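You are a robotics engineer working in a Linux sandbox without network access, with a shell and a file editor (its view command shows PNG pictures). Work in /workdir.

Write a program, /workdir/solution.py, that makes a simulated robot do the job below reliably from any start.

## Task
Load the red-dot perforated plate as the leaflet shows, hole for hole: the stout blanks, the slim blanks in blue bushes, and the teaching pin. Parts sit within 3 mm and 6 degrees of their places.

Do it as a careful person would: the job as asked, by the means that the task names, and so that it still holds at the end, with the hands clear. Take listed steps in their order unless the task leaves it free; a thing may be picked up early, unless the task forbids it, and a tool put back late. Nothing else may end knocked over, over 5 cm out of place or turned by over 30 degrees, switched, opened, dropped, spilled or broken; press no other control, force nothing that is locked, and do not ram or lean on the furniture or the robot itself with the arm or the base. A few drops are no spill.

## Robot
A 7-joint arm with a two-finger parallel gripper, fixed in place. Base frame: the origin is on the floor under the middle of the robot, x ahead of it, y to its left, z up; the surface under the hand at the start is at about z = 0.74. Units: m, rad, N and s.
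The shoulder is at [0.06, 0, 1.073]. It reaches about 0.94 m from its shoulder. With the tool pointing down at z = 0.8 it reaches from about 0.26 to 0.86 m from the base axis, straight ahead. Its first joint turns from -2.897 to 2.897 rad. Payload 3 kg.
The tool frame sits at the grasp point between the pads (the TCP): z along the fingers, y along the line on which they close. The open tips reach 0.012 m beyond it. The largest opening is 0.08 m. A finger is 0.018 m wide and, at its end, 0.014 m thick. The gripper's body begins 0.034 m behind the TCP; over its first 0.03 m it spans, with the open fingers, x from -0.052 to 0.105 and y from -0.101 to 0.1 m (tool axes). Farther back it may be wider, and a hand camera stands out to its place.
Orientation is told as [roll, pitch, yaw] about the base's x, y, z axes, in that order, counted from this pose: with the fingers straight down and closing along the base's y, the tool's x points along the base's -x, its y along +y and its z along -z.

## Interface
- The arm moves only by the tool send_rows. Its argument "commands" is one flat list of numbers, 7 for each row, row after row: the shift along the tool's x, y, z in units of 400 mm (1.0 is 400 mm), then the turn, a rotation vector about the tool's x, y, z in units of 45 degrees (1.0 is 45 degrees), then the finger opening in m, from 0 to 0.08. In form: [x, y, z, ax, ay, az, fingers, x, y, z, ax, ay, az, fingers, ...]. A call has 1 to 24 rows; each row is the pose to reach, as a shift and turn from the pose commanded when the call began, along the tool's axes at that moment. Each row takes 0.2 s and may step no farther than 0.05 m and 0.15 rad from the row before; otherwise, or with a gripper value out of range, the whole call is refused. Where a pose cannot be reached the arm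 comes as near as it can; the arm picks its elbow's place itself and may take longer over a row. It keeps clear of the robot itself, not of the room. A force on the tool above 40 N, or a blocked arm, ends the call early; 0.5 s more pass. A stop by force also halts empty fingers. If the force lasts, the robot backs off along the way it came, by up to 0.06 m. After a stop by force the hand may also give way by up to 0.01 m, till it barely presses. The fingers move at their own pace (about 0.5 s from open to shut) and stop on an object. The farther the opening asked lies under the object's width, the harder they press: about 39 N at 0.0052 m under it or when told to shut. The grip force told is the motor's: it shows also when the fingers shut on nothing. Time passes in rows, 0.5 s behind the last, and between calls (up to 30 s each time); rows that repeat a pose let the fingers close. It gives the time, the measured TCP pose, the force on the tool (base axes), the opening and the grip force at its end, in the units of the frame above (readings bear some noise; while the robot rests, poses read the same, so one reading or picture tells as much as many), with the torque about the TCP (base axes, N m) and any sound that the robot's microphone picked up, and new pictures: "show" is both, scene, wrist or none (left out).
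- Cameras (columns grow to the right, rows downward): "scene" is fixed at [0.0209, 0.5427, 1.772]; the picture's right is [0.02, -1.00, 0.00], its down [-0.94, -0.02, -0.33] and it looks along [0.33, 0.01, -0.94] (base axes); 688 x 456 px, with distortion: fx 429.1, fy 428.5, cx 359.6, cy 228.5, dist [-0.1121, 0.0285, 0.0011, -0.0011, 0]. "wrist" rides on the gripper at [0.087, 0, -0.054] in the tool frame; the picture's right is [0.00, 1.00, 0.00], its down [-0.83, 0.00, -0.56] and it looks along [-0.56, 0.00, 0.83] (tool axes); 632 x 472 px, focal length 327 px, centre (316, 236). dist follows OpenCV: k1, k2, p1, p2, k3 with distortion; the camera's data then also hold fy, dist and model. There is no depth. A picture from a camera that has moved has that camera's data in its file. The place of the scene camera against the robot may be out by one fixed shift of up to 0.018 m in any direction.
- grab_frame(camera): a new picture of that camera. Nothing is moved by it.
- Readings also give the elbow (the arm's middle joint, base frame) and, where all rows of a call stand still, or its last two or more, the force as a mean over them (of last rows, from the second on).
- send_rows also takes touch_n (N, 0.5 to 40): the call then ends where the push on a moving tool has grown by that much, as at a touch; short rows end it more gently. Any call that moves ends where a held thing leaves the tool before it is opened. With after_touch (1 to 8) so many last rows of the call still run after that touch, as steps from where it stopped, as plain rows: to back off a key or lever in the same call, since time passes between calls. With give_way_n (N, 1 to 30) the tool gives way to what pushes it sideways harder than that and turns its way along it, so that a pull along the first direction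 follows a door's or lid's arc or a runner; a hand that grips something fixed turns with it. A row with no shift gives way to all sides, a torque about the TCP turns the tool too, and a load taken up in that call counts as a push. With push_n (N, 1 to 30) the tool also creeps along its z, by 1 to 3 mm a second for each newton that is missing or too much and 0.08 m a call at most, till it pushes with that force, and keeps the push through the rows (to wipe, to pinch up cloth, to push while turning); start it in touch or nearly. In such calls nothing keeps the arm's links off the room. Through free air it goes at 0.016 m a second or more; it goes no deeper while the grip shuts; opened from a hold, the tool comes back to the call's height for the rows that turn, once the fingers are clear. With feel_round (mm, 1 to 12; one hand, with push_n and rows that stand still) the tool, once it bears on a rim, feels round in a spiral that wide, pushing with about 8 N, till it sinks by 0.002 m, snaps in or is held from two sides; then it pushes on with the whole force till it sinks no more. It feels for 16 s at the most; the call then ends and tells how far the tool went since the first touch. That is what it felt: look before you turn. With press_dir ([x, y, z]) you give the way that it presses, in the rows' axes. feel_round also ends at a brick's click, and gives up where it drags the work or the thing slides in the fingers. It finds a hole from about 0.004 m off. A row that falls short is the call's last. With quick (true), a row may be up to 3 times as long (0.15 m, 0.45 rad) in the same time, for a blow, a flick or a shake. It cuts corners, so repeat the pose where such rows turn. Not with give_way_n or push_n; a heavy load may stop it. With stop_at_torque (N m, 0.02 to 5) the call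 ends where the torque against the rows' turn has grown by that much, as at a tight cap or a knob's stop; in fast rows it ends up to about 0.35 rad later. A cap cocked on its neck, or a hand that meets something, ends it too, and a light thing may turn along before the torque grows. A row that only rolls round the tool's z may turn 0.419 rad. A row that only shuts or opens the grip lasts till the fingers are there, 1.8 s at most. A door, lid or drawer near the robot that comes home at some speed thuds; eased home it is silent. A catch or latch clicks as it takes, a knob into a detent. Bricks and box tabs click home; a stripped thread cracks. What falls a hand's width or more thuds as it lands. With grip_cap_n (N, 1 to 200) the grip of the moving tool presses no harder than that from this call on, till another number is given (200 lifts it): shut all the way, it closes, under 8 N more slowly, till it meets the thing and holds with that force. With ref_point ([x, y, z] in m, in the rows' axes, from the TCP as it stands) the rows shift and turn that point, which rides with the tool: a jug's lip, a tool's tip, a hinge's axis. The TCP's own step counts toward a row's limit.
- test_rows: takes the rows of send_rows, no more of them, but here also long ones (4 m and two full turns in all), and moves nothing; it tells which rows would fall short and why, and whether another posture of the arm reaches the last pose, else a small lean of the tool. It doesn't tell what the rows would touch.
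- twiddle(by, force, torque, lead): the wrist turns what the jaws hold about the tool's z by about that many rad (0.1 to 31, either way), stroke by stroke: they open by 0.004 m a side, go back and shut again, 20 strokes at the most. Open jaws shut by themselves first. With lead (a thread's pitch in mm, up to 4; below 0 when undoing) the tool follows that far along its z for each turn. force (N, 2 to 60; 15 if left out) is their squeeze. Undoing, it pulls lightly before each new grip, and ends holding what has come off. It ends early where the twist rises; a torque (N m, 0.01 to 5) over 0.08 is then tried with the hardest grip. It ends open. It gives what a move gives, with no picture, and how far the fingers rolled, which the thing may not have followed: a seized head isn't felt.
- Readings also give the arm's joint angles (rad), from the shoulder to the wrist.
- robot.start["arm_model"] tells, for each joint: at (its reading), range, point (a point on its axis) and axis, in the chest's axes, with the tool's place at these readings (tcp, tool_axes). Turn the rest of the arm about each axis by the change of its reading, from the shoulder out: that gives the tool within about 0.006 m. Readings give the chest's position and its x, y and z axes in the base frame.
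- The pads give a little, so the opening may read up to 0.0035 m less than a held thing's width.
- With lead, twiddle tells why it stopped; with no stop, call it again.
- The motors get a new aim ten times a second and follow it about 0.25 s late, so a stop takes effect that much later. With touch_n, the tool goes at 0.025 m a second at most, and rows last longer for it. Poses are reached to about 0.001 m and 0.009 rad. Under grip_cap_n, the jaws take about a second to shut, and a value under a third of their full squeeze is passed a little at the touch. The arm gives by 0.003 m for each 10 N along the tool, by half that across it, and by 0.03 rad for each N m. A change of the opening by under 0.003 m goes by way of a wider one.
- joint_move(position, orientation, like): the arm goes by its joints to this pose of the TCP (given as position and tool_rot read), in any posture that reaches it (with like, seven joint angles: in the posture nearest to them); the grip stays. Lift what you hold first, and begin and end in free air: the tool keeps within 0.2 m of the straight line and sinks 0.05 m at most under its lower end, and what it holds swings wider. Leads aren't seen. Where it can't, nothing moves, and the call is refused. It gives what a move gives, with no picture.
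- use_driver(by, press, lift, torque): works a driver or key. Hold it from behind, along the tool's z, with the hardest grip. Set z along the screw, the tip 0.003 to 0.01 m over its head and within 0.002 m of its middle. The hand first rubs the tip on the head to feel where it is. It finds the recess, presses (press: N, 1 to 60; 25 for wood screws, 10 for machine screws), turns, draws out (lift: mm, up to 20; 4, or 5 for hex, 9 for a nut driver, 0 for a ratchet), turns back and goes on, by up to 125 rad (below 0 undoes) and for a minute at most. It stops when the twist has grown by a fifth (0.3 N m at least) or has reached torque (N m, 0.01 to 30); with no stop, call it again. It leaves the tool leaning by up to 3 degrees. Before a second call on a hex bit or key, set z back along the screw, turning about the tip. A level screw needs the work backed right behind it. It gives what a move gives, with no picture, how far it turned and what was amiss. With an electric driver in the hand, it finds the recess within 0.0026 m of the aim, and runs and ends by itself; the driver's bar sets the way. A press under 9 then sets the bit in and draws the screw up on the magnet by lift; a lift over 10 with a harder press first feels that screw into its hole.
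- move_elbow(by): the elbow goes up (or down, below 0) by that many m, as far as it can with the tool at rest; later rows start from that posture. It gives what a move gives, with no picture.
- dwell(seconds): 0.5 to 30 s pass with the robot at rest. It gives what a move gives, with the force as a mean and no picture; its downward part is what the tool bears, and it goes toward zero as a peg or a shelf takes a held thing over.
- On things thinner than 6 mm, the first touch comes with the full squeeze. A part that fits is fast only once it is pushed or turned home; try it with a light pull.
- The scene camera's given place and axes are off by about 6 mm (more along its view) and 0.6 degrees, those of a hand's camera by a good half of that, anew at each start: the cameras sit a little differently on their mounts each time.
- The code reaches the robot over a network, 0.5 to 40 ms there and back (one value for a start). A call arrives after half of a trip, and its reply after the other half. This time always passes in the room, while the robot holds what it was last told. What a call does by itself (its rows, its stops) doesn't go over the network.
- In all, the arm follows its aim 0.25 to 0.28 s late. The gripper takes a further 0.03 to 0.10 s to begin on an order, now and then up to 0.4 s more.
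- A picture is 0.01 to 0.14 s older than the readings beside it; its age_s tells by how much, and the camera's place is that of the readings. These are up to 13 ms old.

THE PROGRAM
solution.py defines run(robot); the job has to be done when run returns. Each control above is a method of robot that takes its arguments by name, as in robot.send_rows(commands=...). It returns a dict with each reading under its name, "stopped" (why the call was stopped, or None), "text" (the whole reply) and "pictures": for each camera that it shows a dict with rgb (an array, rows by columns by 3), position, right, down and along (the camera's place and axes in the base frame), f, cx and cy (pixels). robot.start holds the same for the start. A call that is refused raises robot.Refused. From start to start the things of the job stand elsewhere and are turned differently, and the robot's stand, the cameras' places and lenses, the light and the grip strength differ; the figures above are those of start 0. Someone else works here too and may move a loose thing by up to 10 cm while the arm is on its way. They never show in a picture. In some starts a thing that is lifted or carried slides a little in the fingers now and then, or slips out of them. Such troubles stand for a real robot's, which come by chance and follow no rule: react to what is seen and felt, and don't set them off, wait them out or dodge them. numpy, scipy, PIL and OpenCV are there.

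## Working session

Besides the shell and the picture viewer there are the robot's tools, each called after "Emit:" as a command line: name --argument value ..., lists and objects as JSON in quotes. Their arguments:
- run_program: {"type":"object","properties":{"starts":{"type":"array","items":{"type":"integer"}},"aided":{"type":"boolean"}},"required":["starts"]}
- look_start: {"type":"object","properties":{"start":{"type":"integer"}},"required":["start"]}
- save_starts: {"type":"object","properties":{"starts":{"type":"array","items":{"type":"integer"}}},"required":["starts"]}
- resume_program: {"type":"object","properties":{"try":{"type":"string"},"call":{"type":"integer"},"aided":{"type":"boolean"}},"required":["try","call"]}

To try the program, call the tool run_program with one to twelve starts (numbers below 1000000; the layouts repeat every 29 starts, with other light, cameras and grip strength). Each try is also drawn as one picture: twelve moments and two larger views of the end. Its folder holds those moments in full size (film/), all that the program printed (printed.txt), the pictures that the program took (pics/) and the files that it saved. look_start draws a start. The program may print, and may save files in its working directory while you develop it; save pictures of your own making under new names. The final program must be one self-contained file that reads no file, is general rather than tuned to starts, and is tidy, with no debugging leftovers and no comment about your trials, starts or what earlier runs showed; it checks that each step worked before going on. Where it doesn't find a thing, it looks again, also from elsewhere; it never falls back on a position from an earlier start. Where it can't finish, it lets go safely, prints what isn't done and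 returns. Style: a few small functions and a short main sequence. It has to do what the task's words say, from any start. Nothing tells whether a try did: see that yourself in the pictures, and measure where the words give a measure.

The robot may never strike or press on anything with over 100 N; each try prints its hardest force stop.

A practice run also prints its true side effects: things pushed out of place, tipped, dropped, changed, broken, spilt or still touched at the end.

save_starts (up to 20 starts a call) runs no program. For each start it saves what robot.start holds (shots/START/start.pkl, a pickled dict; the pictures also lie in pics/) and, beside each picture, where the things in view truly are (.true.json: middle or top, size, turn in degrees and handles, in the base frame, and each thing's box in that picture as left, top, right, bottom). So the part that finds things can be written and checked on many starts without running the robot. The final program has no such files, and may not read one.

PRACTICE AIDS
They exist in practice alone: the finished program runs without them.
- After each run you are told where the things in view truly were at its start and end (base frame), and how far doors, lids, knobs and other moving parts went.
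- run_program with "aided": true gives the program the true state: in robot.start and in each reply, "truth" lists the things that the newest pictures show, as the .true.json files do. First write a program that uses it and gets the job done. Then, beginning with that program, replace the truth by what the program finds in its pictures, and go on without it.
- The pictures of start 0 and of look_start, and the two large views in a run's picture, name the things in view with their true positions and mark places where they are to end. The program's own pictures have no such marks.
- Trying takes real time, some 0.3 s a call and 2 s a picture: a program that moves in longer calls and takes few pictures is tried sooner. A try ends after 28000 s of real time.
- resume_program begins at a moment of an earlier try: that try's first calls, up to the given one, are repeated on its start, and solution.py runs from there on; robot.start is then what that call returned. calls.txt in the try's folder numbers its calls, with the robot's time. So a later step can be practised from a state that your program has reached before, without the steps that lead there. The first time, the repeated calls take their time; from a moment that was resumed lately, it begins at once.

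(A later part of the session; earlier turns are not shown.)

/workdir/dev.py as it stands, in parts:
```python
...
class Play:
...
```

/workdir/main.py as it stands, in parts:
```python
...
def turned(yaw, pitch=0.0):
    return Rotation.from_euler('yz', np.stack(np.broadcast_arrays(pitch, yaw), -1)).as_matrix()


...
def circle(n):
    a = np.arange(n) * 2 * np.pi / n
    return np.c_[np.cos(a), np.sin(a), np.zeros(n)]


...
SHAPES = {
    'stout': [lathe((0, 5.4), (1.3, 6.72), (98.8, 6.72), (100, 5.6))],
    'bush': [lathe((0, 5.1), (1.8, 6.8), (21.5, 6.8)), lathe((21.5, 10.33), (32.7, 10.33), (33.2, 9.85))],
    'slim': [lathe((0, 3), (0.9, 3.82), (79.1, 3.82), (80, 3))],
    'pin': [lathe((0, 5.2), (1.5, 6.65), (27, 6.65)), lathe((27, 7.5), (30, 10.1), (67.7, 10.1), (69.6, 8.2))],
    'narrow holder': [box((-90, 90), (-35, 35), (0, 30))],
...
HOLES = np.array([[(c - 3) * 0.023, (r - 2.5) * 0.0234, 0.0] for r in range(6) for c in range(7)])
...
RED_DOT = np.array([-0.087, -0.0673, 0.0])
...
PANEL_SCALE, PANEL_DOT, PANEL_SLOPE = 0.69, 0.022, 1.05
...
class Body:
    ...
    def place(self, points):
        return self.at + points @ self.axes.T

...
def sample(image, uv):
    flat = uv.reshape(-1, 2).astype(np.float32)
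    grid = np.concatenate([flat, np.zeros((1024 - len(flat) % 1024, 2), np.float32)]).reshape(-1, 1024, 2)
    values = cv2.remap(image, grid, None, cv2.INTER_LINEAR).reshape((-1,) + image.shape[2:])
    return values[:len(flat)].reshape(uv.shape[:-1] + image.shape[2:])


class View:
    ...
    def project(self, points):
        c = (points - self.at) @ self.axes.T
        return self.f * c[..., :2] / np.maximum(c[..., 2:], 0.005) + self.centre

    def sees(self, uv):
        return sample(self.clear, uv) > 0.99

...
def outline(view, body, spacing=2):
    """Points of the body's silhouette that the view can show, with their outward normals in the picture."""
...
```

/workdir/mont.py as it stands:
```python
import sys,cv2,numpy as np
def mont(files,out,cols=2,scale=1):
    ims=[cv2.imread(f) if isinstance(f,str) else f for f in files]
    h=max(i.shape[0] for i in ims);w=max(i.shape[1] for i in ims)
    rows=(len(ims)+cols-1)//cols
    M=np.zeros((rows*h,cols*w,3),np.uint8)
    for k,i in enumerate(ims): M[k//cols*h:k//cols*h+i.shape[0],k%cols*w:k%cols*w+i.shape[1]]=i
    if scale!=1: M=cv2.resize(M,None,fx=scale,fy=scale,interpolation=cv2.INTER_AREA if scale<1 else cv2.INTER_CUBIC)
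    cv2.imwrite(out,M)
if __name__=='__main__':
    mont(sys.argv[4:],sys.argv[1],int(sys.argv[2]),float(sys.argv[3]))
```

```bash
        miss, strength, moves = map(np.concatenate, zip(*[edges(v, body.moved(slack @ x), reach) for v in views]))
        moves, step = moves @ slack, 0 * x
        for scale in (reach, reach / 2, reach / 4, reach / 4):
            weighted = moves.T * strength / (1 + ((miss - moves @ step) / scale) ** 2) ** 2
            step = np.linalg.solve(weighted @ moves + np.eye(len(x)), weighted @ miss - x)
        x += step
    agreement = strength / (1 + (miss - moves @ step) ** 4)
    return replace(body.moved(slack @ x), score=agreement.sum() / (len(miss) + 10))


def refit(body, views, reaches=(6, 4, 3, 3, 3)):
    """Fits a thing that rests on something."""
    tilt = 0.05 if body.kind in PARTS and abs(body.axes[2, 2]) < 0.9 else 0.001
    return fit(body, views, np.diag([0.002, 0.002, 0.0005 + 0.02 * tilt, tilt, tilt, 0.1]), reaches)


# ---------------------------------------------------------------- the plate and the leaflet

def find_plate(view, bench=0.74):
    """The plate as the best grid of dark holes beside a red spot."""
    web = np.array([[0, 0, 0], [1, 0, 0], [-1, 0, 0], [0, 1, 0], [0, -1, 0]]) * 0.0116
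    turns = turned(np.radians(np.arange(360)))
    points = np.einsum('aij,hkj->ahki', turns, HOLES[:, None] + web - RED_DOT)
    best = Body('plate', UP, np.eye(3))
    for dot in view.red_spots(bench + RIM):
        uv = view.project(dot + points)
        light, seen = sample(view.rgb.mean(2), uv), view.sees(uv).all(2)
        hole, between = light[..., 0], light[..., 1:].min(2)
        score = (seen * ((between > 1.3 * hole + 3) + (between - hole) / (between + hole + 5))).mean(1)
        if score.max() > best.score:
            axes = turns[score.argmax()]
            best = Body('plate', dot - axes @ RED_DOT, axes, score=score.max())
    return best


def hole_centres(view, holes, reach):
    """The px of the middles of those holes whose rims show whole, by their numbers."""
    spokes, radii = circle(32), HOLE_RADIUS + np.linspace(-reach, reach, 41)
    uv = view.project(holes[:, None, None] + spokes[:, None] * radii[:, None])
    light = sample(view.rgb.mean(2), uv)
    rise = np.diff(np.minimum(light, np.median(light[..., -1], axis=1)[:, None, None]), axis=2).clip(0)
    radii = (radii[1:] + radii[:-1]) / 2
    weight = rise ** 2 * (abs(radii - radii[rise.argmax(2)][..., None]) <= 0.0007) + 1e-9
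    rims = (weight * radii).sum(2) / weight.sum(2)
    basis, found = np.c_[spokes[:, :2], np.ones(32)], {}
    for h in np.flatnonzero(view.sees(uv).all((1, 2))):
        miss = np.zeros(32)
        for _ in range(6):
            w = 1 / np.hypot(1, miss / 0.0002)
            x = np.linalg.lstsq(basis * w[:, None], rims[h] * w, rcond=None)[0]
            miss = basis @ x - rims[h]
        if np.mean(abs(miss) < 0.0006) > 0.75 and abs(x[2] - HOLE_RADIUS) < 0.0009:
            found[h] = view.project(holes[h] + [x[0], x[1], 0])
    return found


def calibrate(arm, views):
    """Finds the plate's place, how the camera sits on its mount and its white balance; gives the plate."""
    guesses = [(v, p) for v in views if (p := find_plate(v)).score > 0.7]
    if len(guesses) < 4:
        raise Mishap('the plate does not show well')
    plate = max((p for _, p in guesses), key=lambda p: p.score)
    x = np.r_[arm.mount, plate.at, np.arctan2(plate.axes[1, 0], plate.axes[0, 0])]

    def misses(x):
        holes, out = x[6:9] + HOLES @ turned(x[9]).T, [x[:3] / 0.01, x[3:6] / 0.02]
        for view, found in seen:
            view.remount(x[:6])
            out += [(view.project(holes[list(found)]) - list(found.values())).ravel()] if found else []
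        return np.concatenate(out)

    for reach in (0.004, 0.0025, 0.002):
        seen = [(v, hole_centres(v, p.place(HOLES), reach)) for v, p in guesses]
        x = least_squares(misses, x, loss='soft_l1', f_scale=0.3, x_scale=0.001).x
        plate = Body('plate', x[6:9], turned(x[9]))
        guesses = [(v, plate) for v, _ in guesses]
    webs = [(v, v.project(plate.place(HOLES + [0.0115, 0.0117, 0]))) for v, _ in guesses]
    arm.mount, arm.gain = x[:6], 100 / np.median(np.concatenate([sample(v.raw, uv)[v.sees(uv)] for v, uv in webs]), 0)
    for view in views:
        view.remount(arm.mount)
        view.rgb = view.raw * arm.gain
    return plate


def find_panel(views, plate):
    """The leaflet's picture of the plate from above, as the best dark oblong with a red spot in its corner."""
    slack, slope = np.diag([0.005, 0.005, 0.001, 0.005, 0.005, 0.1]), Rotation.from_euler('x', PANEL_SLOPE).as_matrix()
    guesses = [fit(Body('panel', dot, turned(azimuth(plate.at) - np.pi / 2 + yaw) @ slope), [view], slack, (10, 4))
               for view in views for dot in view.red_spots(plate.at[2] - RIM + PANEL_DOT)
               if 0.1 < np.linalg.norm(dot - plate.at) < 0.4 for yaw in np.linspace(-0.6, 0.6, 7)]
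    panels = [fit(g, views, slack) for g in sorted(guesses, key=lambda g: -g.score)[:8]]
    if not panels or max(p.score for p in panels) < 0.5:
        raise Mishap('the leaflet does not show well')
    return max(panels, key=lambda p: p.score)


def read_plan(views, panel, plate):
    """The parts as they are to stand in the plate, in the order of loading."""
    rings = panel.place(PANEL_SCALE * ((HOLES - RED_DOT)[:, None, None] + circle(12) * [[[0.005]], [[0.0115]]]))
    looks = [[] for _ in HOLES]
    for view in sorted(views, key=lambda v: np.linalg.norm(v.at - panel.at)):
        uv = view.project(rings)
        inner, web = np.median(sample(view.rgb, uv), axis=2).swapaxes(0, 1)
        for h in np.flatnonzero(view.sees(uv).all((1, 2))):
            looks[h].append([inner[h, 2] / inner[h, 0], inner[h, 1] / web[h, 1]])
    if not all(looks):
        raise Mishap('part of the plan is hidden')
    blue, light = np.array([np.median(seen, axis=0) for seen in looks]).T
    marks = {'stout': (blue < 1.25) & (light > 1.12), 'bush': blue >= 1.25, 'slim': blue >= 1.25,
             'pin': (blue < 1.25) & (light < 0.85)}
    if not all(m.any() for m in marks.values()):
        raise Mishap('the plan cannot be read')
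    return [Body(kind, hole - part.sink * UP, np.eye(3), plate.at[2] + part.mouth)
            for kind, part in PARTS.items() for hole in plate.place(HOLES[marks[kind]])]


# ---------------------------------------------------------------- loose things

def postures(kind, lying):
    """Ways in which a thing may rest: its axes, and its place from the point of the surface under its middle."""
    if kind not in PARTS:
        return [(axes, 0 * UP) for axes in turned(np.arange(0, np.pi, 0.08))]
    part = PARTS[kind]
    ways = [(np.eye(3), 0 * UP), (np.eye(3), -part.sink * UP)]
    if kind == 'bush':
        ways.append((turned(0, np.pi), part.length * UP))
    if lying:
        for axes in turned(np.arange(0, 2 * np.pi if kind in INK else np.pi, 0.008 / part.length), part.lean):
            ways.append((axes, UP * part.width / 2 - axes[:, 2] * [part.length / 2, part.length / 2, part.grip]))
    return ways


def search(kind, views, cells, bench, lying=False):
    """Tries the thing's outline in each posture on the cells where its colour shows; gives the best for each tile."""
    if kind in PARTS:
        probes = np.outer([0.6, 0.8, 0.45] if kind in INK else [0.6, 0.9, 0.4], UP) * PARTS[kind].length
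    else:
        probes = np.r_[[0.03 * UP], SHAPES[kind][0][1::2] * [0.9, 0.75, 1]]
    guesses = []
    for axes, offset in postures(kind, lying):
        fits = cells[cells[:, 2] + offset[2] > bench - 0.001]
        for probe in probes:
            fits = fits[tinted(kind, views, fits + offset + axes @ probe) > 0.55]
        tiles = np.floor(fits / [0.04, 0.04, 0.005]) @ [1, 1e3, 1e6]
        for group in (fits[tiles == tile] for tile in np.unique(tiles)):
            body = Body(kind, group.mean(0) + offset, axes, group[0, 2] - 0.002)
            near = sorted(views, key=lambda v: np.linalg.norm(v.at - body.at) + ~v.sees(v.project(body.middle)))
            total, count = np.zeros(len(group)), 5
            for view in near[:4]:
                points, normals = outline(view, body, 6 if kind in PARTS else 15)
                uv, gap = view.project(points + (group - group.mean(0))[:, None]), normals * (2 if kind in PARTS else 4)
                rise = contrast(kind, sample(view.rgb, uv - gap), sample(view.rgb, uv + gap))
                total, count = total + (rise / (rise + 15)).sum(1), count + len(points)
            guesses.append(replace(body, at=group[total.argmax()] + offset, score=total.max() / count))
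    return guesses


def confirm(guesses, views, known, apart, rounds=12):
    """Fits the best guesses and gives those that the pictures bear out, none too near to another or a known thing."""
    found, guesses = [], sorted(guesses, key=lambda g: -g.score)
    for thing in known:
        guesses = [g for g in guesses if np.linalg.norm((g.middle - thing.middle)[:2]) > apart]
    while guesses and rounds:
        rivals = [g for g in guesses if np.linalg.norm(g.middle - guesses[0].middle) < apart]
        near = sorted(views, key=lambda v: np.linalg.norm(v.at - rivals[0].at) + ~v.sees(v.project(rivals[0].middle)))
        found.append(max((refit(g, near[:6]) for g in rivals[:5]), key=lambda b: b.score))
        guesses, rounds = [g for g in guesses if g not in rivals], rounds - 1
    found.sort(key=lambda b: -b.score)
    return [b for i, b in enumerate(found)
            if b.score > 0.5 and all(np.linalg.norm(b.middle - o.middle) > apart for o in found[:i])]


def bench_cells(views, scene):
    """A grid of points 2 mm apart round the plate, which of them show bare bench, and which lie within its edges."""
    steps = np.arange(-0.62, 0.62, 0.002)
    grid = scene.plate.place(np.stack(np.meshgrid(steps, steps[120:-140], [-RIM]), -1)[:, :, 0])
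    bare = cv2.morphologyEx(np.uint8(tinted('bench', views, grid) > 0.4), cv2.MORPH_OPEN, np.ones((9, 9)))
    within = cv2.fillConvexPoly(0 * bare, cv2.convexHull(cv2.findNonZero(bare)), 1)
    return grid, bare > 0, within > 0


def find_things(views, scene, seats):
    """Fills the scene with the holders, the parts that are home, the loose parts and a free spot."""
    grid, bare, within = bench_cells(views, scene)
    cells = grid[::2, ::2][within[::2, ::2] & (scene.relief(0.02)(grid[::2, ::2]) < scene.bench + 0.001)]
    guesses = [g for kind in ('narrow holder', 'wide holder') for g in search(kind, views, cells, scene.bench)]
    scene.holders = confirm(guesses, views, [], 0.06, 5)
    cells = np.c_[grid[within][:, :2], scene.relief()(grid[within])]
    cells = cells[cells[:, 2] < scene.bench + 0.045]
    for seat in seats:
        (scene.seated if is_home(seat, views) else scene.empty).append(seat)
    for kind in PARTS:
        wanted, parts = sum(seat.kind == kind for seat in scene.empty), []
        for lying in (True,) if kind == 'bush' else (False, True):
            if len(parts) < wanted:
                parts = confirm(search(kind, views, cells, scene.bench, lying), views, scene.seated + scene.loose, 0.016)
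        scene.loose += parts
    room = cv2.distanceTransform(np.uint8(bare & (scene.relief(0.01)(grid) < scene.bench + 0.001)), cv2.DIST_L2, 5)
    radius = np.linalg.norm((grid - SHOULDER)[..., :2], axis=-1)
    scene.spot = grid.reshape(-1, 3)[(room.clip(0, 65) * 0.002 - 0.3 * abs(radius - 0.5)).argmax()]


def is_home(seat, views):
    near = sorted(views, key=lambda v: np.linalg.norm(v.at - seat.at) + ~v.sees(v.project(seat.middle)))
    part = fit(seat, near[:6], np.diag([0.0005, 0.0005, 0.002, 0.02, 0.02, 0]))
    return part.score > 0.45 and np.linalg.norm(part.middle - seat.middle) < 0.003 and part.axes[2, 2] > np.cos(0.1)


# ---------------------------------------------------------------- planning

HAND = np.concatenate([box((-22, 22), (-102, 102), (-46, -34), 6), box((-33, 33), (-104, 104), (-105, -46), 8),
                       box((-53, 97), (-35, 35), (-70, -47), 7), box((-53, 118), (-30, 30), (-105, -68), 8)])
REACH = 0.716  # from the shoulder to the wrist
GAP = 0.008  # by which the fingers open wider than a part
MARGINS = {0.001: 20, 0.003: 2, 0.006: 0.7, 0.012: 0.3}  # and the cost of coming that near to anything


def tool_axes(poses):
    return turned(poses[..., 3], poses[..., 4]) @ TOOL_DOWN


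def arm_line(poses):
    """Points along the middle of the arm from the hand to the forearm, and the span from shoulder to wrist."""
    z = tool_axes(poses)[..., 2]
    flange, knuckle = poses[:, :3] - 0.15 * z, poses[:, :3] - 0.207 * z
    back = SHOULDER - knuckle
    wrist = knuckle + 0.088 * unit(back - z * (back * z).sum(1, keepdims=True))
    forearm = [wrist + d * unit(SHOULDER + 0.1 * UP - wrist) for d in (0, 0.05, 0.1, 0.15, 0.2)]
    return np.stack([flange, knuckle] + forearm, 1), np.linalg.norm(wrist - SHOULDER, axis=1)


def carried(poses, points):
    return poses[:, None, :3].astype(np.float32) + np.float32(points) @ np.float32(tool_axes(poses)).swapaxes(1, 2)


def grasp_pose(part, yaw, pitch):
    """The tool's pose that has the part between the pads, with the finger tips clear of what the part rests on."""
    pose = np.stack(np.broadcast_arrays(0, 0, 0, yaw, pitch), -1).astype(float)
    pose[..., :3] = part.along(PARTS[part.kind].grip) - 0.005 * tool_axes(pose)[..., 2]
    pose[..., 2] = np.maximum(pose[..., 2], part.floor + 0.0035 + 0.012 * np.cos(pitch) + 0.009 * abs(np.sin(pitch)))
    return pose


def grasps(part, reliefs, tried):
    """For each angle between tool and part, in steps of 5 degrees: the cheapest pose that holds it, and the cost."""
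    axis, az = part.axes[:, 2], azimuth(part.at)
    yaws = np.arange(-1.65, 3.25, 0.1) if abs(axis[2]) > 0.98 else np.arctan2(axis[1], axis[0]) - az + np.pi * np.arange(-2, 4)
    yaws = az + yaws[(yaws > -1.7) & (yaws < 3.3)]
    lean = np.arctan2(axis[0] * np.cos(yaws) + axis[1] * np.sin(yaws), axis[2])
    pitches = wrap(lean[:, None] + np.radians(np.arange(0, 360, 5)))
    k, angle = np.nonzero(abs(pitches) < 1.0)
    poses = grasp_pose(part, yaws[k], pitches[k, angle])
    line, span = arm_line(poses)
    outward = (tool_axes(poses)[..., 2] * [np.cos(az), np.sin(az), 0]).sum(1)
    keep = (span < REACH) & (outward < 0.45 + 0.6 * span)
    poses, line, span, angle = poses[keep], line[keep], span[keep], angle[keep]
    cost = 2 * poses[:, 4] ** 2 + 0.5 * abs(poses[:, 4]) + 0.05 * (poses[:, 3] - az - 0.6) ** 2 + 30 * (span - 0.68).clip(0)
    tips = carried(poses, np.concatenate(fingers(PARTS[part.kind].width + GAP, 3.5)))
    hand = carried(poses, HAND)
    for margin, price in MARGINS.items():
        hits = (tips[..., 2] < reliefs[margin](tips)).sum(1) + (hand[..., 2] - margin < reliefs[margin](hand)).sum(1)
        cost += price * hits ** 0.15
    cost += 200 * (reliefs[0.05](line) + 0.06 - line[..., 2]).max(1, initial=0)
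    for pose in tried:
        cost += 4 * np.exp(-(((poses - pose) / [0.02, 0.02, 0.02, 0.4, 0.3]) ** 2).sum(1))
    best = {}
    for i in np.argsort(-cost):
        best[angle[i]] = cost[i], poses[i]
    return best


def cheapest(picks, places):
    pairs = [(picks[a][0] + places[a][0], picks[a][1], places[a][1]) for a in picks if a in places]
    return min(pairs, key=lambda p: p[0], default=(np.inf, None, None))


def rests(kind, scene):
    """Ways to set a part down on the free spot: as it is let go, and as it then rests."""
    def resting(axes):
        body = Body(kind, scene.spot, axes, scene.bench - 0.002)
        lowest = min(body.place(piece)[:, 2].min() for piece in SHAPES[kind])
        return body.moved(np.r_[(scene.spot - body.middle)[:2], scene.bench - lowest, 0, 0, 0])

    leans = [PARTS[kind].lean] + [1.85] * (kind == 'bush')
    return [(resting(np.eye(3)),) * 2] + [(resting(turned(yaw, lean)), resting(turned(yaw, leans[0])))
                                          for yaw in np.arange(12) * np.pi / 6 for lean in leans]


def plan(scene, seat, tried):
    """The part to take next, the tool's poses at both ends, and where it goes: its seat, or a rest on the way."""
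    options = []
    for part in [p for p in scene.loose if p.kind == seat.kind]:
        reliefs = {margin: scene.relief(margin, without=part) for margin in (*MARGINS, 0.05)}
        homes = grasps(replace(seat, floor=seat.floor - 0.001), reliefs, tried)
        flipped = replace(part, at=part.along(PARTS[part.kind].length), axes=part.axes * [1, -1, -1])
        for way in [part] + [flipped] * (part.kind not in INK and abs(part.axes[2, 2]) < 0.7):
            picks, in_the_way = grasps(way, reliefs, tried), np.linalg.norm((part.middle - scene.plate.at)[:2]) < 0.11
            cost, pick, place = cheapest(picks, homes)
            options.append((cost - 30 * in_the_way, part, way, pick, place, seat))
            for goal, rest in rests(part.kind, scene) if cost > 7 else []:
                cost, pick, place = cheapest(picks, grasps(goal, reliefs, tried))
                cost += 2 + cheapest(grasps(rest, reliefs, tried), homes)[0]
                options.append((cost - 30 * in_the_way, part, way, pick, place, goal))
    best = min(options, key=lambda o: o[0], default=(np.inf,))
    if best[0] > 60:
        raise Mishap(f'no {seat.kind} is in sight and within reach')
    return best[1:]


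# ---------------------------------------------------------------- the arm

class Arm:
    def __init__(self, robot):
        self.robot, self.reading = robot, robot.start
        self.opening, self.yaw = 0.08, robot.start['tool_rot'][2]
        self.mount, self.gain = np.zeros(6), np.ones(3, np.float32)
        self.held = None  # the part in the fingers, in the tool's frame

    @property
    def tcp(self):
        return np.array(self.reading['position'])

    @property
    def axes(self):
        return Rotation.from_euler('xyz', self.reading['tool_rot']).as_matrix() @ TOOL_DOWN

    @property
    def pose(self):
        a = self.axes
        return np.r_[self.tcp, self.yaw + wrap(np.arctan2(-a[0, 1], a[1, 1]) - self.yaw), np.arctan2(a[2, 0], -a[2, 2])]

    @property
    def part(self):
        return Body(self.held.kind, self.tcp + self.axes @ self.held.at, self.axes @ self.held.axes)

    def hold(self, part):
        self.held = Body(part.kind, (part.at - self.tcp) @ self.axes, self.axes.T @ part.axes)

    def follow(self, poses, **options):
        """Goes through the poses and comes to rest; tells whether nothing stopped it."""
        for start in range(0, len(poses), 21):
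            rows = poses[np.minimum(np.arange(start, min(start + 21, len(poses)) + 2), min(start + 21, len(poses)) - 1)]
            shifts = (rows[:, :3] - self.tcp) @ self.axes / 0.4
            turns = Rotation.from_matrix(self.axes.T @ tool_axes(rows)).as_rotvec() / (np.pi / 4)
            commands = np.c_[shifts, turns, np.full(len(rows), self.opening)]
            self.reading = self.robot.send_rows(commands=commands.ravel().tolist(), **options)
            self.yaw = rows[-1, 3]
            if self.held and self.reading['opening'] < 0.5 * PARTS[self.held.kind].width:
                kind, self.held = self.held.kind, None
                raise Mishap(f'the {kind} is not in the fingers')
            if self.reading['stopped'] or np.linalg.norm(self.tcp - rows[-1, :3]) > 0.012:
                return False
        return True

    def move(self, goal, step=0.03, **options):
        return self.follow(line_of(self.pose, goal, step), **options)

    def shift(self, by, step=0.03, **options):
        return self.move(self.pose + np.r_[by, 0, 0], step, **options)

    def settle(self, goal, point=np.zeros(3)):
        """Brings the tool to the pose, exactly so at one point of its frame."""
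        for _ in range(5):
            miss = goal[:3] + tool_axes(goal) @ point - self.tcp - self.axes @ point
            if np.linalg.norm(miss * [1, 1, 0.3]) < 0.0004 and abs(goal - self.pose)[3:].max() < 0.01:
                return
            self.move(goal, 0.008)

    def set_fingers(self, opening):
        self.opening = opening
        self.follow(np.tile(self.pose, (3, 1)))

    def look(self):
        return View(self.robot.grab_frame(camera='wrist')['pictures']['wrist'], self)


def line_of(start, goal, step=0.03):
    """Poses along the straight way, drawn in toward the robot where they would be out of reach."""
    way = goal - start
    n = int(max(np.linalg.norm(way[:3]) / step, np.linalg.norm(way[3:]) / 0.11)) + 1
    poses = start + way * np.linspace(0, 1, n + 1)[1:, None]
    for _ in range(3):
        poses[:, :2] -= unit(poses[:, :2] - SHOULDER[:2]) * (arm_line(poses)[1][:, None] - REACH - 0.004).clip(0)
    return poses


def travel(arm, scene, goal):
    """Goes up and across to above the goal, no lower than it, with the hand and its load clear of everything."""
    start, across = arm.pose, line_of(arm.pose, goal, 0.01)
    load = [arm.held.place(piece[::4]) for piece in SHAPES[arm.held.kind]] if arm.held else []
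    points = carried(across, np.concatenate([HAND[::3], *fingers(arm.reading['opening']), *load]))
    line = arm_line(across)[0]
    lift = np.maximum((scene.relief(0.015)(points) + 0.02 - points[..., 2]).max(1),
                      (scene.relief(0.05)(line) + 0.075 - line[..., 2]).max(1))
    z = max((across[:, 2] + lift).max(), start[2], goal[2])
    over_start, over_goal = np.r_[start[:2], z, start[3:]], np.r_[goal[:2], z, goal[3:]]
    if not arm.follow(np.r_[line_of(start, over_start), [over_start], line_of(over_start, over_goal)]):
        raise Mishap('the way is blocked')


def raised(pose, by):
    return pose + np.r_[0, 0, by, 0, 0]


# ---------------------------------------------------------------- the job

def view_from(arm, pose):
    if not arm.move(pose, 0.04):
        raise Mishap('the way to a viewpoint is blocked')
    return arm.look()


def seek_plate(arm):
    start = azimuth(arm.tcp)
    for az in np.array([0, 0.6, -0.6, 1.2, -1.2]) + start / 2:
        plate = find_plate(view_from(arm, np.r_[polar(az, 0.47, 1.1), az, 0.1]))
        if plate.score > 0.7:
            return plate
    raise Mishap('the plate is not in sight')


def look_round(arm, turn):
    """Looks at the plate from close by and at the whole bench from above, and tells what stands where."""
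    middle = seek_plate(arm).at
    az, views = azimuth(middle), []
    for yaw, pitch, aside in ((-1.4, 0.45, 0.05), (-0.7, -0.05, -0.05), (0.8, 0.0, 0.05), (1.6, 0.45, -0.05), (2.6, 0.2, 0)):
        pose = np.r_[middle, az + yaw, pitch]
        pose[:3] -= tool_axes(pose) @ (CAMERA_AT + 0.25 * CAMERA_ALONG + [0, aside, 0])
        views.append(view_from(arm, line_of(pose, pose)[0]))
    for radius, pitch, sweep in ((0.5, 0.3, (0.6, 0.2, -0.2, -0.6)), (0.65, 0.2, (-0.6, -0.3, 0, 0.3, 0.6))):
        views += [view_from(arm, np.r_[polar(az + d, radius, 1.05), az + d + turn, pitch]) for d in sweep]
    plate = calibrate(arm, views)
    panel = find_panel(views, plate)
    scene = Scene(plate, replace(panel, kind='leaflet'))
    find_things(views, scene, read_plan(views, panel, plate))
    return scene


def check_in_place(things, view):
    for thing in things:
        if len(outline(view, thing)[0]) > 25 and refit(thing, [view]).score < 0.3:
            raise Mishap(f'a {thing.kind} is no longer where it was')


def pick(arm, scene, part, pose):
    """Takes the part, checking from above and from close by that it is still there."""
    arm.opening, views = PARTS[part.kind].width + GAP, []
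    travel(arm, scene, raised(pose, 0.11))
    for height in (0.11, 0.04):
        arm.move(raised(pose, height), 0.02)
        views.append(arm.look())
        check_in_place([part], views[-1])
        part = refit(part, views)
        pose = grasp_pose(part, pose[3], pose[4])
    arm.settle(raised(pose, 0.04))
    if not arm.move(raised(pose, 0.004), 0.005, touch_n=5):
        raise Mishap(f'the hand met something on its way to the {part.kind}')
    arm.settle(pose)
    arm.set_fingers(0.0)
    if abs(arm.reading['opening'] - PARTS[part.kind].width) > 0.003:
        raise Mishap(f'the fingers did not close on the {part.kind}')
    grip, y = PARTS[part.kind].grip, arm.axes[:, 1]
    axis = unit(part.axes[:, 2] - y * (y @ part.axes[:, 2]))
    foot = part.along(grip) - y * (y @ (part.along(grip) - arm.tcp)) - grip * axis
    arm.hold(Body(part.kind, foot, np.c_[np.cross(y, axis), y, axis]))
    if not arm.shift(0.035 * UP, 0.008):
        raise Mishap(f'the {part.kind} does not come free')


def see_held(arm, view):
    """Follows the part in the fingers, where it may have slid or swung."""
    part, (x, y, z) = arm.part, arm.axes.T
    swing = np.r_[np.cross(y, part.at - arm.tcp), y]
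    slack = np.c_[np.r_[x, 0, 0, 0] * 0.001, np.r_[y, 0, 0, 0] * 0.0005, np.r_[z, 0, 0, 0] * 0.002, swing * 0.003]
    arm.hold(fit(part, [view], slack, (12, 8, 6, 4, 3, 3)))


def pose_for(arm, goal, yaw):
    """The tool's pose that brings the held part's foot to the goal's and gives it the goal's lean."""
    def lean(axis):
        return np.arctan2(axis[0], axis[2])

    pose = np.r_[goal.at, yaw, wrap(lean(goal.axes[:, 2] @ turned(yaw)) - lean(TOOL_DOWN @ arm.held.axes[:, 2]))]
    pose[:3] -= tool_axes(pose) @ arm.held.at
    return pose


def see_seat(scene, seat, view):
    """The seat as this view shows it, by the holes round it."""
    holes = scene.plate.place(HOLES)
    found = hole_centres(view, holes, 0.003)
    nearest = sorted(found, key=lambda h: np.linalg.norm(holes[h] - seat.at))[:8]
    if len(nearest) < 3:
        return seat
    return replace(seat, at=seat.at + np.median([view.on_level(found[h], holes[h, 2]) - holes[h] for h in nearest], 0))


def insert(arm, scene, seat, yaw):
    """Lowers the held part into its hole; where it meets the rim, it is lifted and aimed anew."""
    depth = seat.floor - seat.at[2]
    travel(arm, scene, raised(pose_for(arm, seat, yaw), depth + 0.03))
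    see_held(arm, arm.look())
    for aside in np.r_[np.zeros((2, 3)), circle(6) * 0.0015]:
        arm.move(raised(pose_for(arm, seat, yaw), depth + 0.006), 0.015)
        view = arm.look()
        see_held(arm, view)
        aim = pose_for(arm, see_seat(scene, seat, view), yaw) + np.r_[aside, 0, 0]
        arm.settle(raised(aim, depth + 0.003), arm.held.at)
        aim[2] = max(aim[2], seat.floor + 0.0018 + 0.012 * np.cos(aim[4]) + 0.009 * abs(np.sin(aim[4])))
        arm.move(aim, 0.003, touch_n=10)
        if arm.part.at[2] < seat.floor - 0.012:
            return
        arm.shift((seat.floor + 0.004 - arm.part.at[2]) * UP, 0.008)
    raise Mishap(f'the {seat.kind} does not go into its hole')


def set_down(arm, scene, goal, yaw):
    travel(arm, scene, raised(pose_for(arm, goal, yaw), 0.03))
    see_held(arm, arm.look())
    arm.move(raised(pose_for(arm, goal, yaw), 0.015), 0.015)
    arm.move(raised(pose_for(arm, goal, yaw), -0.005), 0.002, touch_n=3)


def let_go(arm):
    width = arm.reading['opening']
    arm.held = None
    arm.set_fingers(min(width + GAP, 0.08))
    arm.shift(0.05 * UP, 0.012)


def load(arm, scene, seat, tried):
    """Brings one part to the seat and tells whether it is home; one that needs a new grip is set down instead."""
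    part, way, pick_pose, place_pose, goal = plan(scene, seat, tried)
    tried.append(pick_pose)
    pick(arm, scene, way, pick_pose)
    scene.loose.remove(part)
    (insert if goal is seat else set_down)(arm, scene, goal, place_pose[3])
    let_go(arm)
    if goal is not seat:
        return False
    if not is_home(seat, [arm.look()]):
        raise Mishap(f'the {seat.kind} is not home')
    scene.seated.append(seat)
    return True


def get_clear(arm, scene):
    """Sets down what is in the fingers and takes the open hand up."""
    if arm.held:
        rest = replace(arm.part, at=scene.spot)
        set_down(arm, scene, rest, arm.pose[3] + azimuth(scene.spot) - azimuth(arm.tcp))
    let_go(arm)
    arm.move(np.r_[arm.tcp[:2], max(arm.tcp[2], 1.03), arm.pose[3:]])
    arm.opening = 0.08


def run(robot):
    arm, scene, tried = Arm(robot), None, []
    for turn in (0, 0, 0.7, -0.7, 0, 1.2, -1.2, 0.4):
        try:
            scene = look_round(arm, turn)
            if not scene.empty:
                print('The plate is loaded.')
                return
            for seat in scene.empty:
                if not load(arm, scene, seat, tried):
                    break
        except Mishap as mishap:
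            print(f'Looking again: {mishap}.')
        get_clear(arm, scene)
    print('Not done')
E
cat > dev.py <<'E'
"""development harness: logs calls, traces functions, allows replay"""
import pickle,time,sys,copy,numpy as np,cv2
np.set_printoptions(precision=4,suppress=True,linewidth=200)
class Rec:
    def __init__(s,robot,log): s._r=robot; s.start=robot.start; s.Refused=robot.Refused; s.log=log; log.append(('start',{},pack(robot.start)))
    def __getattr__(s,n):
        f=getattr(s._r,n)
        def g(**k):
            r=f(**k); s.log.append((n,k,pack(r)))
            if r.get('stopped'): say('   stop@%d'%(len(s.log)-1),r['stopped'][:90],r.get('force'))
            return r
        return g
def pack(r):
    r=dict(r); r['pictures']={k:dict(p,rgb=cv2.imencode('.png',p['rgb'])[1]) for k,p in r.get('pictures',{}).items() if k=='wrist'}; return r
def unpack(r):
    r=dict(r); r['pictures']={k:dict(p,rgb=cv2.imdecode(p['rgb'],1)) for k,p in r['pictures'].items()}; return r
class End(BaseException): pass
class Play:
    class Refused(Exception): pass
    def __init__(s,path): s.log=pickle.load(open(path,'rb')); s.start=unpack(s.log[0][2]); s.i=0
    def __getattr__(s,n):
        def g(**k):
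            s.i+=1
            if s.i>=len(s.log) or s.log[s.i][0]!=n: raise End(s.i)
            r=s.log[s.i][2]
            if r.get('stopped'): say('   stop@%d'%s.i,r['stopped'][:90],r.get('force'))
            return unpack(r)
        return g
OUT=[None]; COUNT=[lambda:0]
def say(*a): print(*a,file=OUT[0] or sys.stdout,flush=True)
def B(b): return '%s(%.4f %.4f %.4f ax %.2f %.2f %.2f s%.2f)'%(b.kind,*b.at,*b.axes[:,2],b.score)
def trace(m):
    def wrap(name,show):
        f=getattr(m,name,None)
        if f is None: return
        def g(*a,**k):
            t=time.process_time(); pre=copy.copy(a[0].held) if hasattr(a[0],'held') else None
            r=f(*a,**k); s=show(r,pre,*a)
            if s: say('[%d %.1fs]'%(COUNT[0](),time.process_time()-t),name,s)
            return r
        setattr(m,name,g)
    wrap('calibrate',lambda r,p,arm,v:'%s %s mount %s'%(B(r),np.degrees(np.arctan2(r.axes[1,0],r.axes[0,0])).round(2),arm.mount))
    wrap('find_panel',lambda r,p,*a:B(r))
    wrap('find_things',lambda r,p,v,s,seats,*a:'seats %d empty %d spot %s\n    '%(len(seats),len(s.empty),s.spot)+'\n    '.join(B(b) for b in s.holders+s.loose))
    wrap('plan',lambda r,p,s,seat,*a:'%s pick %s place %s %s'%(B(r[1]),r[2],r[3],'seat' if r[4] is seat else B(r[4])))
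    H=lambda h:'%s %.1f'%((h.at*1000).round(2),np.degrees(np.arctan2(h.axes[0,2],-h.axes[2,2])))
    wrap('pick',lambda r,p,arm,*a:'held %s open %s grip %s'%(H(arm.held),arm.reading['opening'],arm.reading['gripper_force']))
    wrap('see_held',lambda r,p,arm,*a:'%s %s'%(H(arm.held),r))
    wrap('see_seat',lambda r,p,s,seat,v:str(((r.at-seat.at)*1000).round(2)))
    wrap('insert',lambda r,p,arm,s,seat,*a:'foot-seat %s force %s'%(((arm.part.at-seat.at)*1000).round(2),arm.reading['force']))
    f0=m.fit; last=[None]
    def fit(*a,**k): last[0]=f0(*a,**k); return last[0]
    m.fit=fit
    wrap('is_home',lambda r,p,seat,v:'%s %s s%.2f %s'%(seat.kind,r,last[0].score,((last[0].middle-seat.middle)*1000).round(1)) if r or last[0].score>0.3 or len(v)<3 else '')
    i0=m.Mishap.__init__
    def init(s,*a): say('[%d] MISHAP'%COUNT[0](),*a); Exception.__init__(s,*a)
    m.Mishap.__init__=init
def run(m,robot):
    log=[]; OUT[0]=open('trace.txt','w'); COUNT[0]=lambda:len(log)-1; trace(m)
    try: m.run(Rec(robot,log))
    finally: pickle.dump(log,open('log.pkl','wb')); OUT[0].close()
def replay(m,path):
    p=Play(path); COUNT[0]=lambda:p.i; trace(m)
    try: m.run(p)
    except End as e: say('replay ends',e)
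if __name__=='__main__':
    import main; replay(main,sys.argv[1]+'/log.pkl')
E
cat > solution.py <<'E'
import sys; sys.path.insert(0,'/workdir')
import importlib,main,dev
def run(robot):
    importlib.reload(main)
    def stop(arm,views): raise dev.End()
    main.calibrate=stop
    try: dev.run(main,robot)
    except dev.End: pass
E
python -c "import main; print(len(main.HAND))"
```

```text
3288
```

Emit:
run_program --starts '[2,5,11,13,21,24]' --aided true

```text
start 2: the program ran to its end; ended at 39 s after 30 calls; force stops 0; side effects: none; picture: runs/010_start2/film.png
truly, at the start (base frame, m): stout carbide blank middle [0.302, 0.608, 0.796], turned 164.0 degrees; stout carbide blank middle [0.344, 0.596, 0.796], turned 164.0 degrees; stout carbide blank middle [0.386, 0.584, 0.796], turned 164.0 degrees; teaching pin middle [0.46, 0.646, 0.781], turned 48.0 degrees; reducing bush middle [0.547, 0.288, 0.756], turned 86.0 degrees; slim carbide blank middle [0.695, 0.322, 0.786], turned 135.0 degrees; reducing bush middle [0.638, 0.341, 0.75], turned 23.0 degrees; slim carbide blank middle [0.726, 0.291, 0.786], turned 135.0 degrees; reducing bush middle [0.755, 0.338, 0.756], turned 178.0 degrees; slim carbide blank middle [0.757, 0.26, 0.786], turned 135.0 degrees; reducing bush middle [0.709, 0.135, 0.756], turned -87.0 degrees; slim carbide blank middle [0.788, 0.228, 0.786], turned 135.0 degrees; red-dot perforated plate middle [0.544, 0.453, 0.767], turned -45.0 degrees; narrow blank holder middle [0.323, 0.602, 0.755], turned -16.0 degrees
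truly, at the end (base frame, m): stout carbide blank middle [0.302, 0.608, 0.796], turned 164.0 degrees; stout carbide blank middle [0.344, 0.596, 0.796], turned 164.0 degrees; stout carbide blank middle [0.386, 0.584, 0.796], turned 164.0 degrees; teaching pin middle [0.46, 0.646, 0.781], turned 48.0 degrees; reducing bush middle [0.547, 0.288, 0.756], turned 86.0 degrees; slim carbide blank middle [0.695, 0.322, 0.786], turned 135.0 degrees; reducing bush middle [0.638, 0.341, 0.75], turned 23.0 degrees; slim carbide blank middle [0.726, 0.291, 0.786], turned 135.0 degrees; reducing bush middle [0.755, 0.338, 0.756], turned 178.0 degrees; slim carbide blank middle [0.757, 0.26, 0.786], turned 135.0 degrees; reducing bush middle [0.709, 0.135, 0.756], turned -87.0 degrees; slim carbide blank middle [0.788, 0.228, 0.786], turned 135.0 degrees; narrow blank holder middle [0.323, 0.602, 0.755], turned -16.0 degrees

start 5: the program ran to its end; ended at 39 s after 30 calls; force stops 0; side effects: none; picture: runs/010_start5/film.png
truly, at the start (base frame, m): stout carbide blank middle [0.694, 0.232, 0.796], turned 84.0 degrees; stout carbide blank middle [0.69, 0.188, 0.796], turned 84.0 degrees; stout carbide blank middle [0.686, 0.144, 0.796], turned 84.0 degrees; teaching pin middle [0.762, 0.012, 0.781], turned -130.0 degrees; reducing bush middle [0.844, -0.401, 0.756], turned 112.0 degrees; slim carbide blank middle [0.684, -0.263, 0.786], turned 96.0 degrees; reducing bush middle [0.514, -0.33, 0.756], turned 26.0 degrees; slim carbide blank middle [0.688, -0.307, 0.786], turned 96.0 degrees; reducing bush middle [0.66, -0.203, 0.756], turned 137.0 degrees; slim carbide blank middle [0.693, -0.351, 0.786], turned 96.0 degrees; reducing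 bush middle [0.77, -0.393, 0.756], turned 173.0 degrees; slim carbide blank middle [0.697, -0.394, 0.786], turned 96.0 degrees; wide blank holder middle [0.664, -0.331, 0.755], turned -84.0 degrees; red-dot perforated plate middle [0.655, -0.065, 0.767], turned -90.0 degrees
truly, at the end (base frame, m): stout carbide blank middle [0.694, 0.232, 0.796], turned 84.0 degrees; stout carbide blank middle [0.69, 0.188, 0.796], turned 84.0 degrees; stout carbide blank middle [0.686, 0.144, 0.796], turned 84.0 degrees; teaching pin middle [0.762, 0.012, 0.781], turned -130.0 degrees; reducing bush middle [0.844, -0.401, 0.756], turned 112.0 degrees; slim carbide blank middle [0.684, -0.263, 0.786], turned 96.0 degrees; reducing bush middle [0.514, -0.33, 0.756], turned 26.0 degrees; slim carbide blank middle [0.688, -0.307, 0.786], turned 96.0 degrees; reducing bush middle [0.66, -0.203, 0.756], turned 137.0 degrees; slim carbide blank middle [0.693, -0.351, 0.786], turned 96.0 degrees; reducing bush middle [0.77, -0.393, 0.756], turned 173.0 degrees; slim carbide blank middle [0.697, -0.394, 0.786], turned 96.0 degrees; narrow blank holder middle [0.692, 0.21, 0.755], turned -96.0 degrees; box of nitrile gloves middle [0.955, 0.375, 0.773], turned -86.0 degrees

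start 11: the program ran to its end; ended at 41 s after 30 calls; force stops 0; side effects: none; picture: runs/010_start11/film.png
truly, at the start (base frame, m): stout carbide blank middle [0.378, 0.741, 0.796], turned 121.0 degrees; stout carbide blank middle [0.401, 0.704, 0.796], turned 121.0 degrees; stout carbide blank middle [0.424, 0.666, 0.796], turned 121.0 degrees; teaching pin middle [0.466, 0.803, 0.781], turned 65.0 degrees; reducing bush middle [0.838, 0.361, 0.756], turned -101.0 degrees; slim carbide blank middle [0.684, 0.325, 0.786], turned 126.0 degrees; reducing bush middle [0.804, 0.28, 0.756], turned 57.0 degrees; slim carbide blank middle [0.71, 0.289, 0.786], turned 126.0 degrees; reducing bush middle [0.738, 0.414, 0.756], turned 93.0 degrees; slim carbide blank middle [0.736, 0.253, 0.786], turned 126.0 degrees; reducing bush middle [0.513, 0.24, 0.756], turned 13.0 degrees; slim carbide blank middle [0.762, 0.218, 0.786], turned 126.0 degrees
truly, at the end (base frame, m): stout carbide blank middle [0.378, 0.741, 0.796], turned 121.0 degrees; stout carbide blank middle [0.401, 0.704, 0.796], turned 121.0 degrees; stout carbide blank middle [0.424, 0.666, 0.796], turned 121.0 degrees; teaching pin middle [0.466, 0.803, 0.781], turned 65.0 degrees; reducing bush middle [0.838, 0.361, 0.756], turned -101.0 degrees; slim carbide blank middle [0.684, 0.325, 0.786], turned 126.0 degrees; reducing bush middle [0.804, 0.28, 0.756], turned 57.0 degrees; slim carbide blank middle [0.71, 0.289, 0.786], turned 126.0 degrees; reducing bush middle [0.738, 0.414, 0.756], turned 93.0 degrees; slim carbide blank middle [0.736, 0.253, 0.786], turned 126.0 degrees; reducing bush middle [0.513, 0.24, 0.756], turned 13.0 degrees; slim carbide blank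 middle [0.762, 0.218, 0.786], turned 126.0 degrees; narrow blank holder middle [0.39, 0.722, 0.755], turned -59.0 degrees

start 13: the program ran to its end; ended at 40 s after 30 calls; force stops 0; side effects: none; picture: runs/010_start13/film.png
truly, at the start (base frame, m): stout carbide blank middle [0.195, 0.653, 0.796], turned 98.0 degrees; stout carbide blank middle [0.201, 0.61, 0.796], turned 98.0 degrees; stout carbide blank middle [0.207, 0.566, 0.796], turned 98.0 degrees; teaching pin middle [0.333, 0.654, 0.781], turned 23.0 degrees; reducing bush middle [0.358, 0.471, 0.756], turned 103.0 degrees; slim carbide blank middle [0.714, 0.452, 0.786], turned 138.0 degrees; reducing bush middle [0.626, 0.551, 0.756], turned 11.0 degrees; slim carbide blank middle [0.746, 0.422, 0.786], turned 138.0 degrees; reducing bush middle [0.405, 0.348, 0.756], turned -101.0 degrees; slim carbide blank middle [0.779, 0.393, 0.786], turned 138.0 degrees; reducing bush middle [0.602, 0.417, 0.756], turned 11.0 degrees; slim carbide blank middle [0.812, 0.363, 0.786], turned 138.0 degrees; narrow blank holder middle [0.198, 0.632, 0.755], turned -82.0 degrees; red-dot perforated plate middle [0.474, 0.523, 0.767], turned -45.0 degrees
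truly, at the end (base frame, m): stout carbide blank middle [0.195, 0.653, 0.796], turned 98.0 degrees; stout carbide blank middle [0.201, 0.61, 0.796], turned 98.0 degrees; stout carbide blank middle [0.207, 0.566, 0.796], turned 98.0 degrees; teaching pin middle [0.333, 0.654, 0.781], turned 23.0 degrees; reducing bush middle [0.358, 0.471, 0.756], turned 103.0 degrees; slim carbide blank middle [0.714, 0.452, 0.786], turned 138.0 degrees; reducing bush middle [0.626, 0.551, 0.756], turned 11.0 degrees; slim carbide blank middle [0.746, 0.422, 0.786], turned 138.0 degrees; reducing bush middle [0.405, 0.348, 0.756], turned -101.0 degrees; slim carbide blank middle [0.779, 0.393, 0.786], turned 138.0 degrees; reducing bush middle [0.602, 0.417, 0.756], turned 11.0 degrees; slim carbide blank middle [0.812, 0.363, 0.786], turned 138.0 degrees; narrow blank holder middle [0.198, 0.632, 0.755], turned -82.0 degrees

start 21: the program ran to its end; ended at 39 s after 30 calls; force stops 0; side effects: none; picture: runs/010_start21/film.png
truly, at the start (base frame, m): stout carbide blank middle [0.274, 0.71, 0.796], turned 135.0 degrees; stout carbide blank middle [0.305, 0.678, 0.796], turned 135.0 degrees; stout carbide blank middle [0.336, 0.647, 0.796], turned 135.0 degrees; teaching pin middle [0.434, 0.373, 0.781], turned -100.0 degrees; reducing bush middle [0.732, 0.16, 0.756], turned 97.0 degrees; slim carbide blank middle [0.691, 0.38, 0.786], turned 137.0 degrees; reducing bush middle [0.63, 0.223, 0.756], turned -64.0 degrees; slim carbide blank middle [0.723, 0.35, 0.786], turned 137.0 degrees; reducing bush middle [0.615, 0.392, 0.756], turned -162.0 degrees; slim carbide blank middle [0.755, 0.32, 0.786], turned 137.0 degrees; reducing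 bush middle [0.607, 0.276, 0.756], turned 101.0 degrees; slim carbide blank middle [0.787, 0.29, 0.786], turned 137.0 degrees; red-dot perforated plate middle [0.509, 0.488, 0.767], turned -45.0 degrees; wide blank holder middle [0.721, 0.315, 0.755], turned -43.0 degrees
truly, at the end (base frame, m): stout carbide blank middle [0.274, 0.71, 0.796], turned 135.0 degrees; stout carbide blank middle [0.305, 0.678, 0.796], turned 135.0 degrees; stout carbide blank middle [0.336, 0.647, 0.796], turned 135.0 degrees; teaching pin middle [0.434, 0.373, 0.781], turned -100.0 degrees; reducing bush middle [0.732, 0.16, 0.756], turned 97.0 degrees; slim carbide blank middle [0.691, 0.38, 0.786], turned 137.0 degrees; reducing bush middle [0.63, 0.223, 0.756], turned -64.0 degrees; slim carbide blank middle [0.723, 0.35, 0.786], turned 137.0 degrees; reducing bush middle [0.615, 0.392, 0.756], turned -162.0 degrees; slim carbide blank middle [0.755, 0.32, 0.786], turned 137.0 degrees; reducing bush middle [0.607, 0.276, 0.756], turned 101.0 degrees; slim carbide blank middle [0.787, 0.29, 0.786], turned 137.0 degrees; narrow blank holder middle [0.29, 0.694, 0.755], turned -45.0 degrees

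start 24: the program ran to its end; ended at 39 s after 30 calls; force stops 0; side effects: none; picture: runs/010_start24/film.png
truly, at the start (base frame, m): stout carbide blank middle [0.325, 0.751, 0.796], turned 160.0 degrees; stout carbide blank middle [0.366, 0.736, 0.796], turned 160.0 degrees; stout carbide blank middle [0.408, 0.721, 0.796], turned 160.0 degrees; teaching pin middle [0.305, 0.63, 0.781], turned -170.0 degrees; reducing bush middle [0.712, 0.426, 0.756], turned 111.0 degrees; slim carbide blank middle [0.564, 0.361, 0.786], turned 147.0 degrees; reducing bush middle [0.738, 0.24, 0.756], turned -100.0 degrees; slim carbide blank middle [0.601, 0.337, 0.786], turned 147.0 degrees; reducing bush middle [0.414, 0.423, 0.756], turned 11.0 degrees; slim carbide blank middle [0.638, 0.313, 0.786], turned 147.0 degrees; reducing bush middle [0.764, 0.218, 0.756], turned 3.0 degrees; slim carbide blank middle [0.675, 0.289, 0.786], turned 147.0 degrees
truly, at the end (base frame, m): stout carbide blank middle [0.325, 0.751, 0.796], turned 160.0 degrees; stout carbide blank middle [0.366, 0.736, 0.796], turned 160.0 degrees; stout carbide blank middle [0.408, 0.721, 0.796], turned 160.0 degrees; teaching pin middle [0.305, 0.63, 0.781], turned -170.0 degrees; reducing bush middle [0.712, 0.426, 0.756], turned 111.0 degrees; slim carbide blank middle [0.564, 0.361, 0.786], turned 147.0 degrees; reducing bush middle [0.738, 0.24, 0.756], turned -100.0 degrees; slim carbide blank middle [0.601, 0.337, 0.786], turned 147.0 degrees; reducing bush middle [0.414, 0.423, 0.756], turned 11.0 degrees; slim carbide blank middle [0.638, 0.313, 0.786], turned 147.0 degrees; reducing bush middle [0.764, 0.218, 0.756], turned 3.0 degrees; slim carbide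 blank middle [0.675, 0.289, 0.786], turned 147.0 degrees; narrow blank holder middle [0.346, 0.743, 0.755], turned -20.0 degrees
```

```bash
cd /workdir && cat > off.py <<'E'
"""replays look_round offline on a recorded run and compares with the truth in the log"""
import sys,pickle,numpy as np,cv2,main as m,dev
K={'stout':'stout','slim':'slim','reducing':'bush','teaching':'pin','wide':'wide holder','narrow':'narrow holder'}
def first_round(path,quiet=False):
    p=dev.Play(path+'/log.pkl'); arm=m.Arm(p); keep={}
    c=m.calibrate
    def cal(arm,views): keep['views']=views; return c(arm,views)
    m.calibrate=cal
    try: scene=m.look_round(arm,0)
    except m.Mishap as e: scene=None; print(e)
    finally: m.calibrate=c
    T={}
    for _,_,r in p.log[:p.i+1]:
        for t in r.get('truth') or []: T[t['name'],tuple(t['centre'])]=t
    return arm,scene,keep['views'],list(T.values())
def draw(view,bodies,colour=(0,0,255),zoom=1):
    im=cv2.resize((view.rgb[...,::-1]*1.3).clip(0,255).astype(np.uint8),None,fx=zoom,fy=zoom,interpolation=cv2.INTER_CUBIC)
    for b in bodies:
        for p in view.project(m.outline(view,b)[0]): cv2.circle(im,tuple(((p+.5)*zoom-.5).round().astype(int).tolist()),0 if zoom<3 else 1,colour,-1)
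    return im[::-1,::-1].copy()
if __name__=='__main__':
    dev.trace(m)
    for path in sys.argv[1:]:
        print(path); arm,s,V,T=first_round(path)
        pickle.dump((s,V,T),open('tmp/'+path.rstrip('/').split('/')[-1]+'.pkl','wb'))
        if s is None: continue
        o=[]
        for t in T:
            k=K.get(t['name'].split()[0]); c=[b for b in s.holders+s.loose if b.kind==k]
            if k: o.append(k[:2]+' '+(str(min(((b.middle-t['centre'])[:2]*1000 for b in c),key=np.linalg.norm).round(1)) if c else 'MISSING'))
        print('; '.join(o)); print([(e.kind[:2],int(np.linalg.norm(s.plate.place(m.HOLES)[:,:2]-e.at[:2],axis=1).argmin())) for e in s.empty])
E
time python off.py runs/010_start2 runs/010_start24
```

```text
runs/010_start2
[0 4.2s] calibrate plate(0.5445 0.4525 0.7793 ax 0.00 -0.00 1.00 s0.00) -45.0 mount [-0.0008 -0.0029  0.0009 -0.0031 -0.0063  0.0049]
[0 2.5s] find_panel panel(0.7335 0.4708 0.7608 ax -0.56 -0.66 0.50 s0.86)
[0] MISHAP the plan cannot be read
the plan cannot be read
runs/010_start24
[0 3.8s] calibrate plate(0.4736 0.5235 0.7794 ax 0.00 -0.00 1.00 s0.00) -45.02 mount [-0.0013 -0.0006 -0.0068  0.0009  0.0017 -0.0012]
[0 2.4s] find_panel panel(0.6920 0.5458 0.7607 ax -0.60 -0.62 0.50 s0.87)
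[0] MISHAP the plan cannot be read
the plan cannot be read
real	0m17.242s
user	0m15.253s
sys	0m0.925s
```

```bash
cd /workdir && cat > t13.py <<'E'
from off import *
from main import *
from mont import mont
s,V,T=pickle.load(open('tmp/010_start24.pkl','rb'))
plate=Body('plate',np.array([0.4736,0.5235,0.7794]),turned(-np.pi/4))
P=find_panel(V,plate)
g=np.stack(np.meshgrid(np.arange(-.03,.16,.0005),np.arange(.12,-.04,-.0005),[0]),-1)[:,:,0]
ims=[]
for v in V:
    uv=v.project(P.place(g))
    if v.sees(uv).mean()<.5: continue
    im=(sample(v.rgb,uv)[...,::-1]*1.3).clip(0,255).astype(np.uint8).copy()
    for h in np.r_[PANEL_SCALE*(HOLES-RED_DOT),SHAPES['panel'][0],[[0,0,0]]]: cv2.circle(im,(int((h[0]+.03)*2000),int((.12-h[1])*2000)),1,(0,0,255),-1)
    ims.append(im)
mont(ims,'tmp/a.png',4)
E
python t13.py
```

```text
(no output)
```

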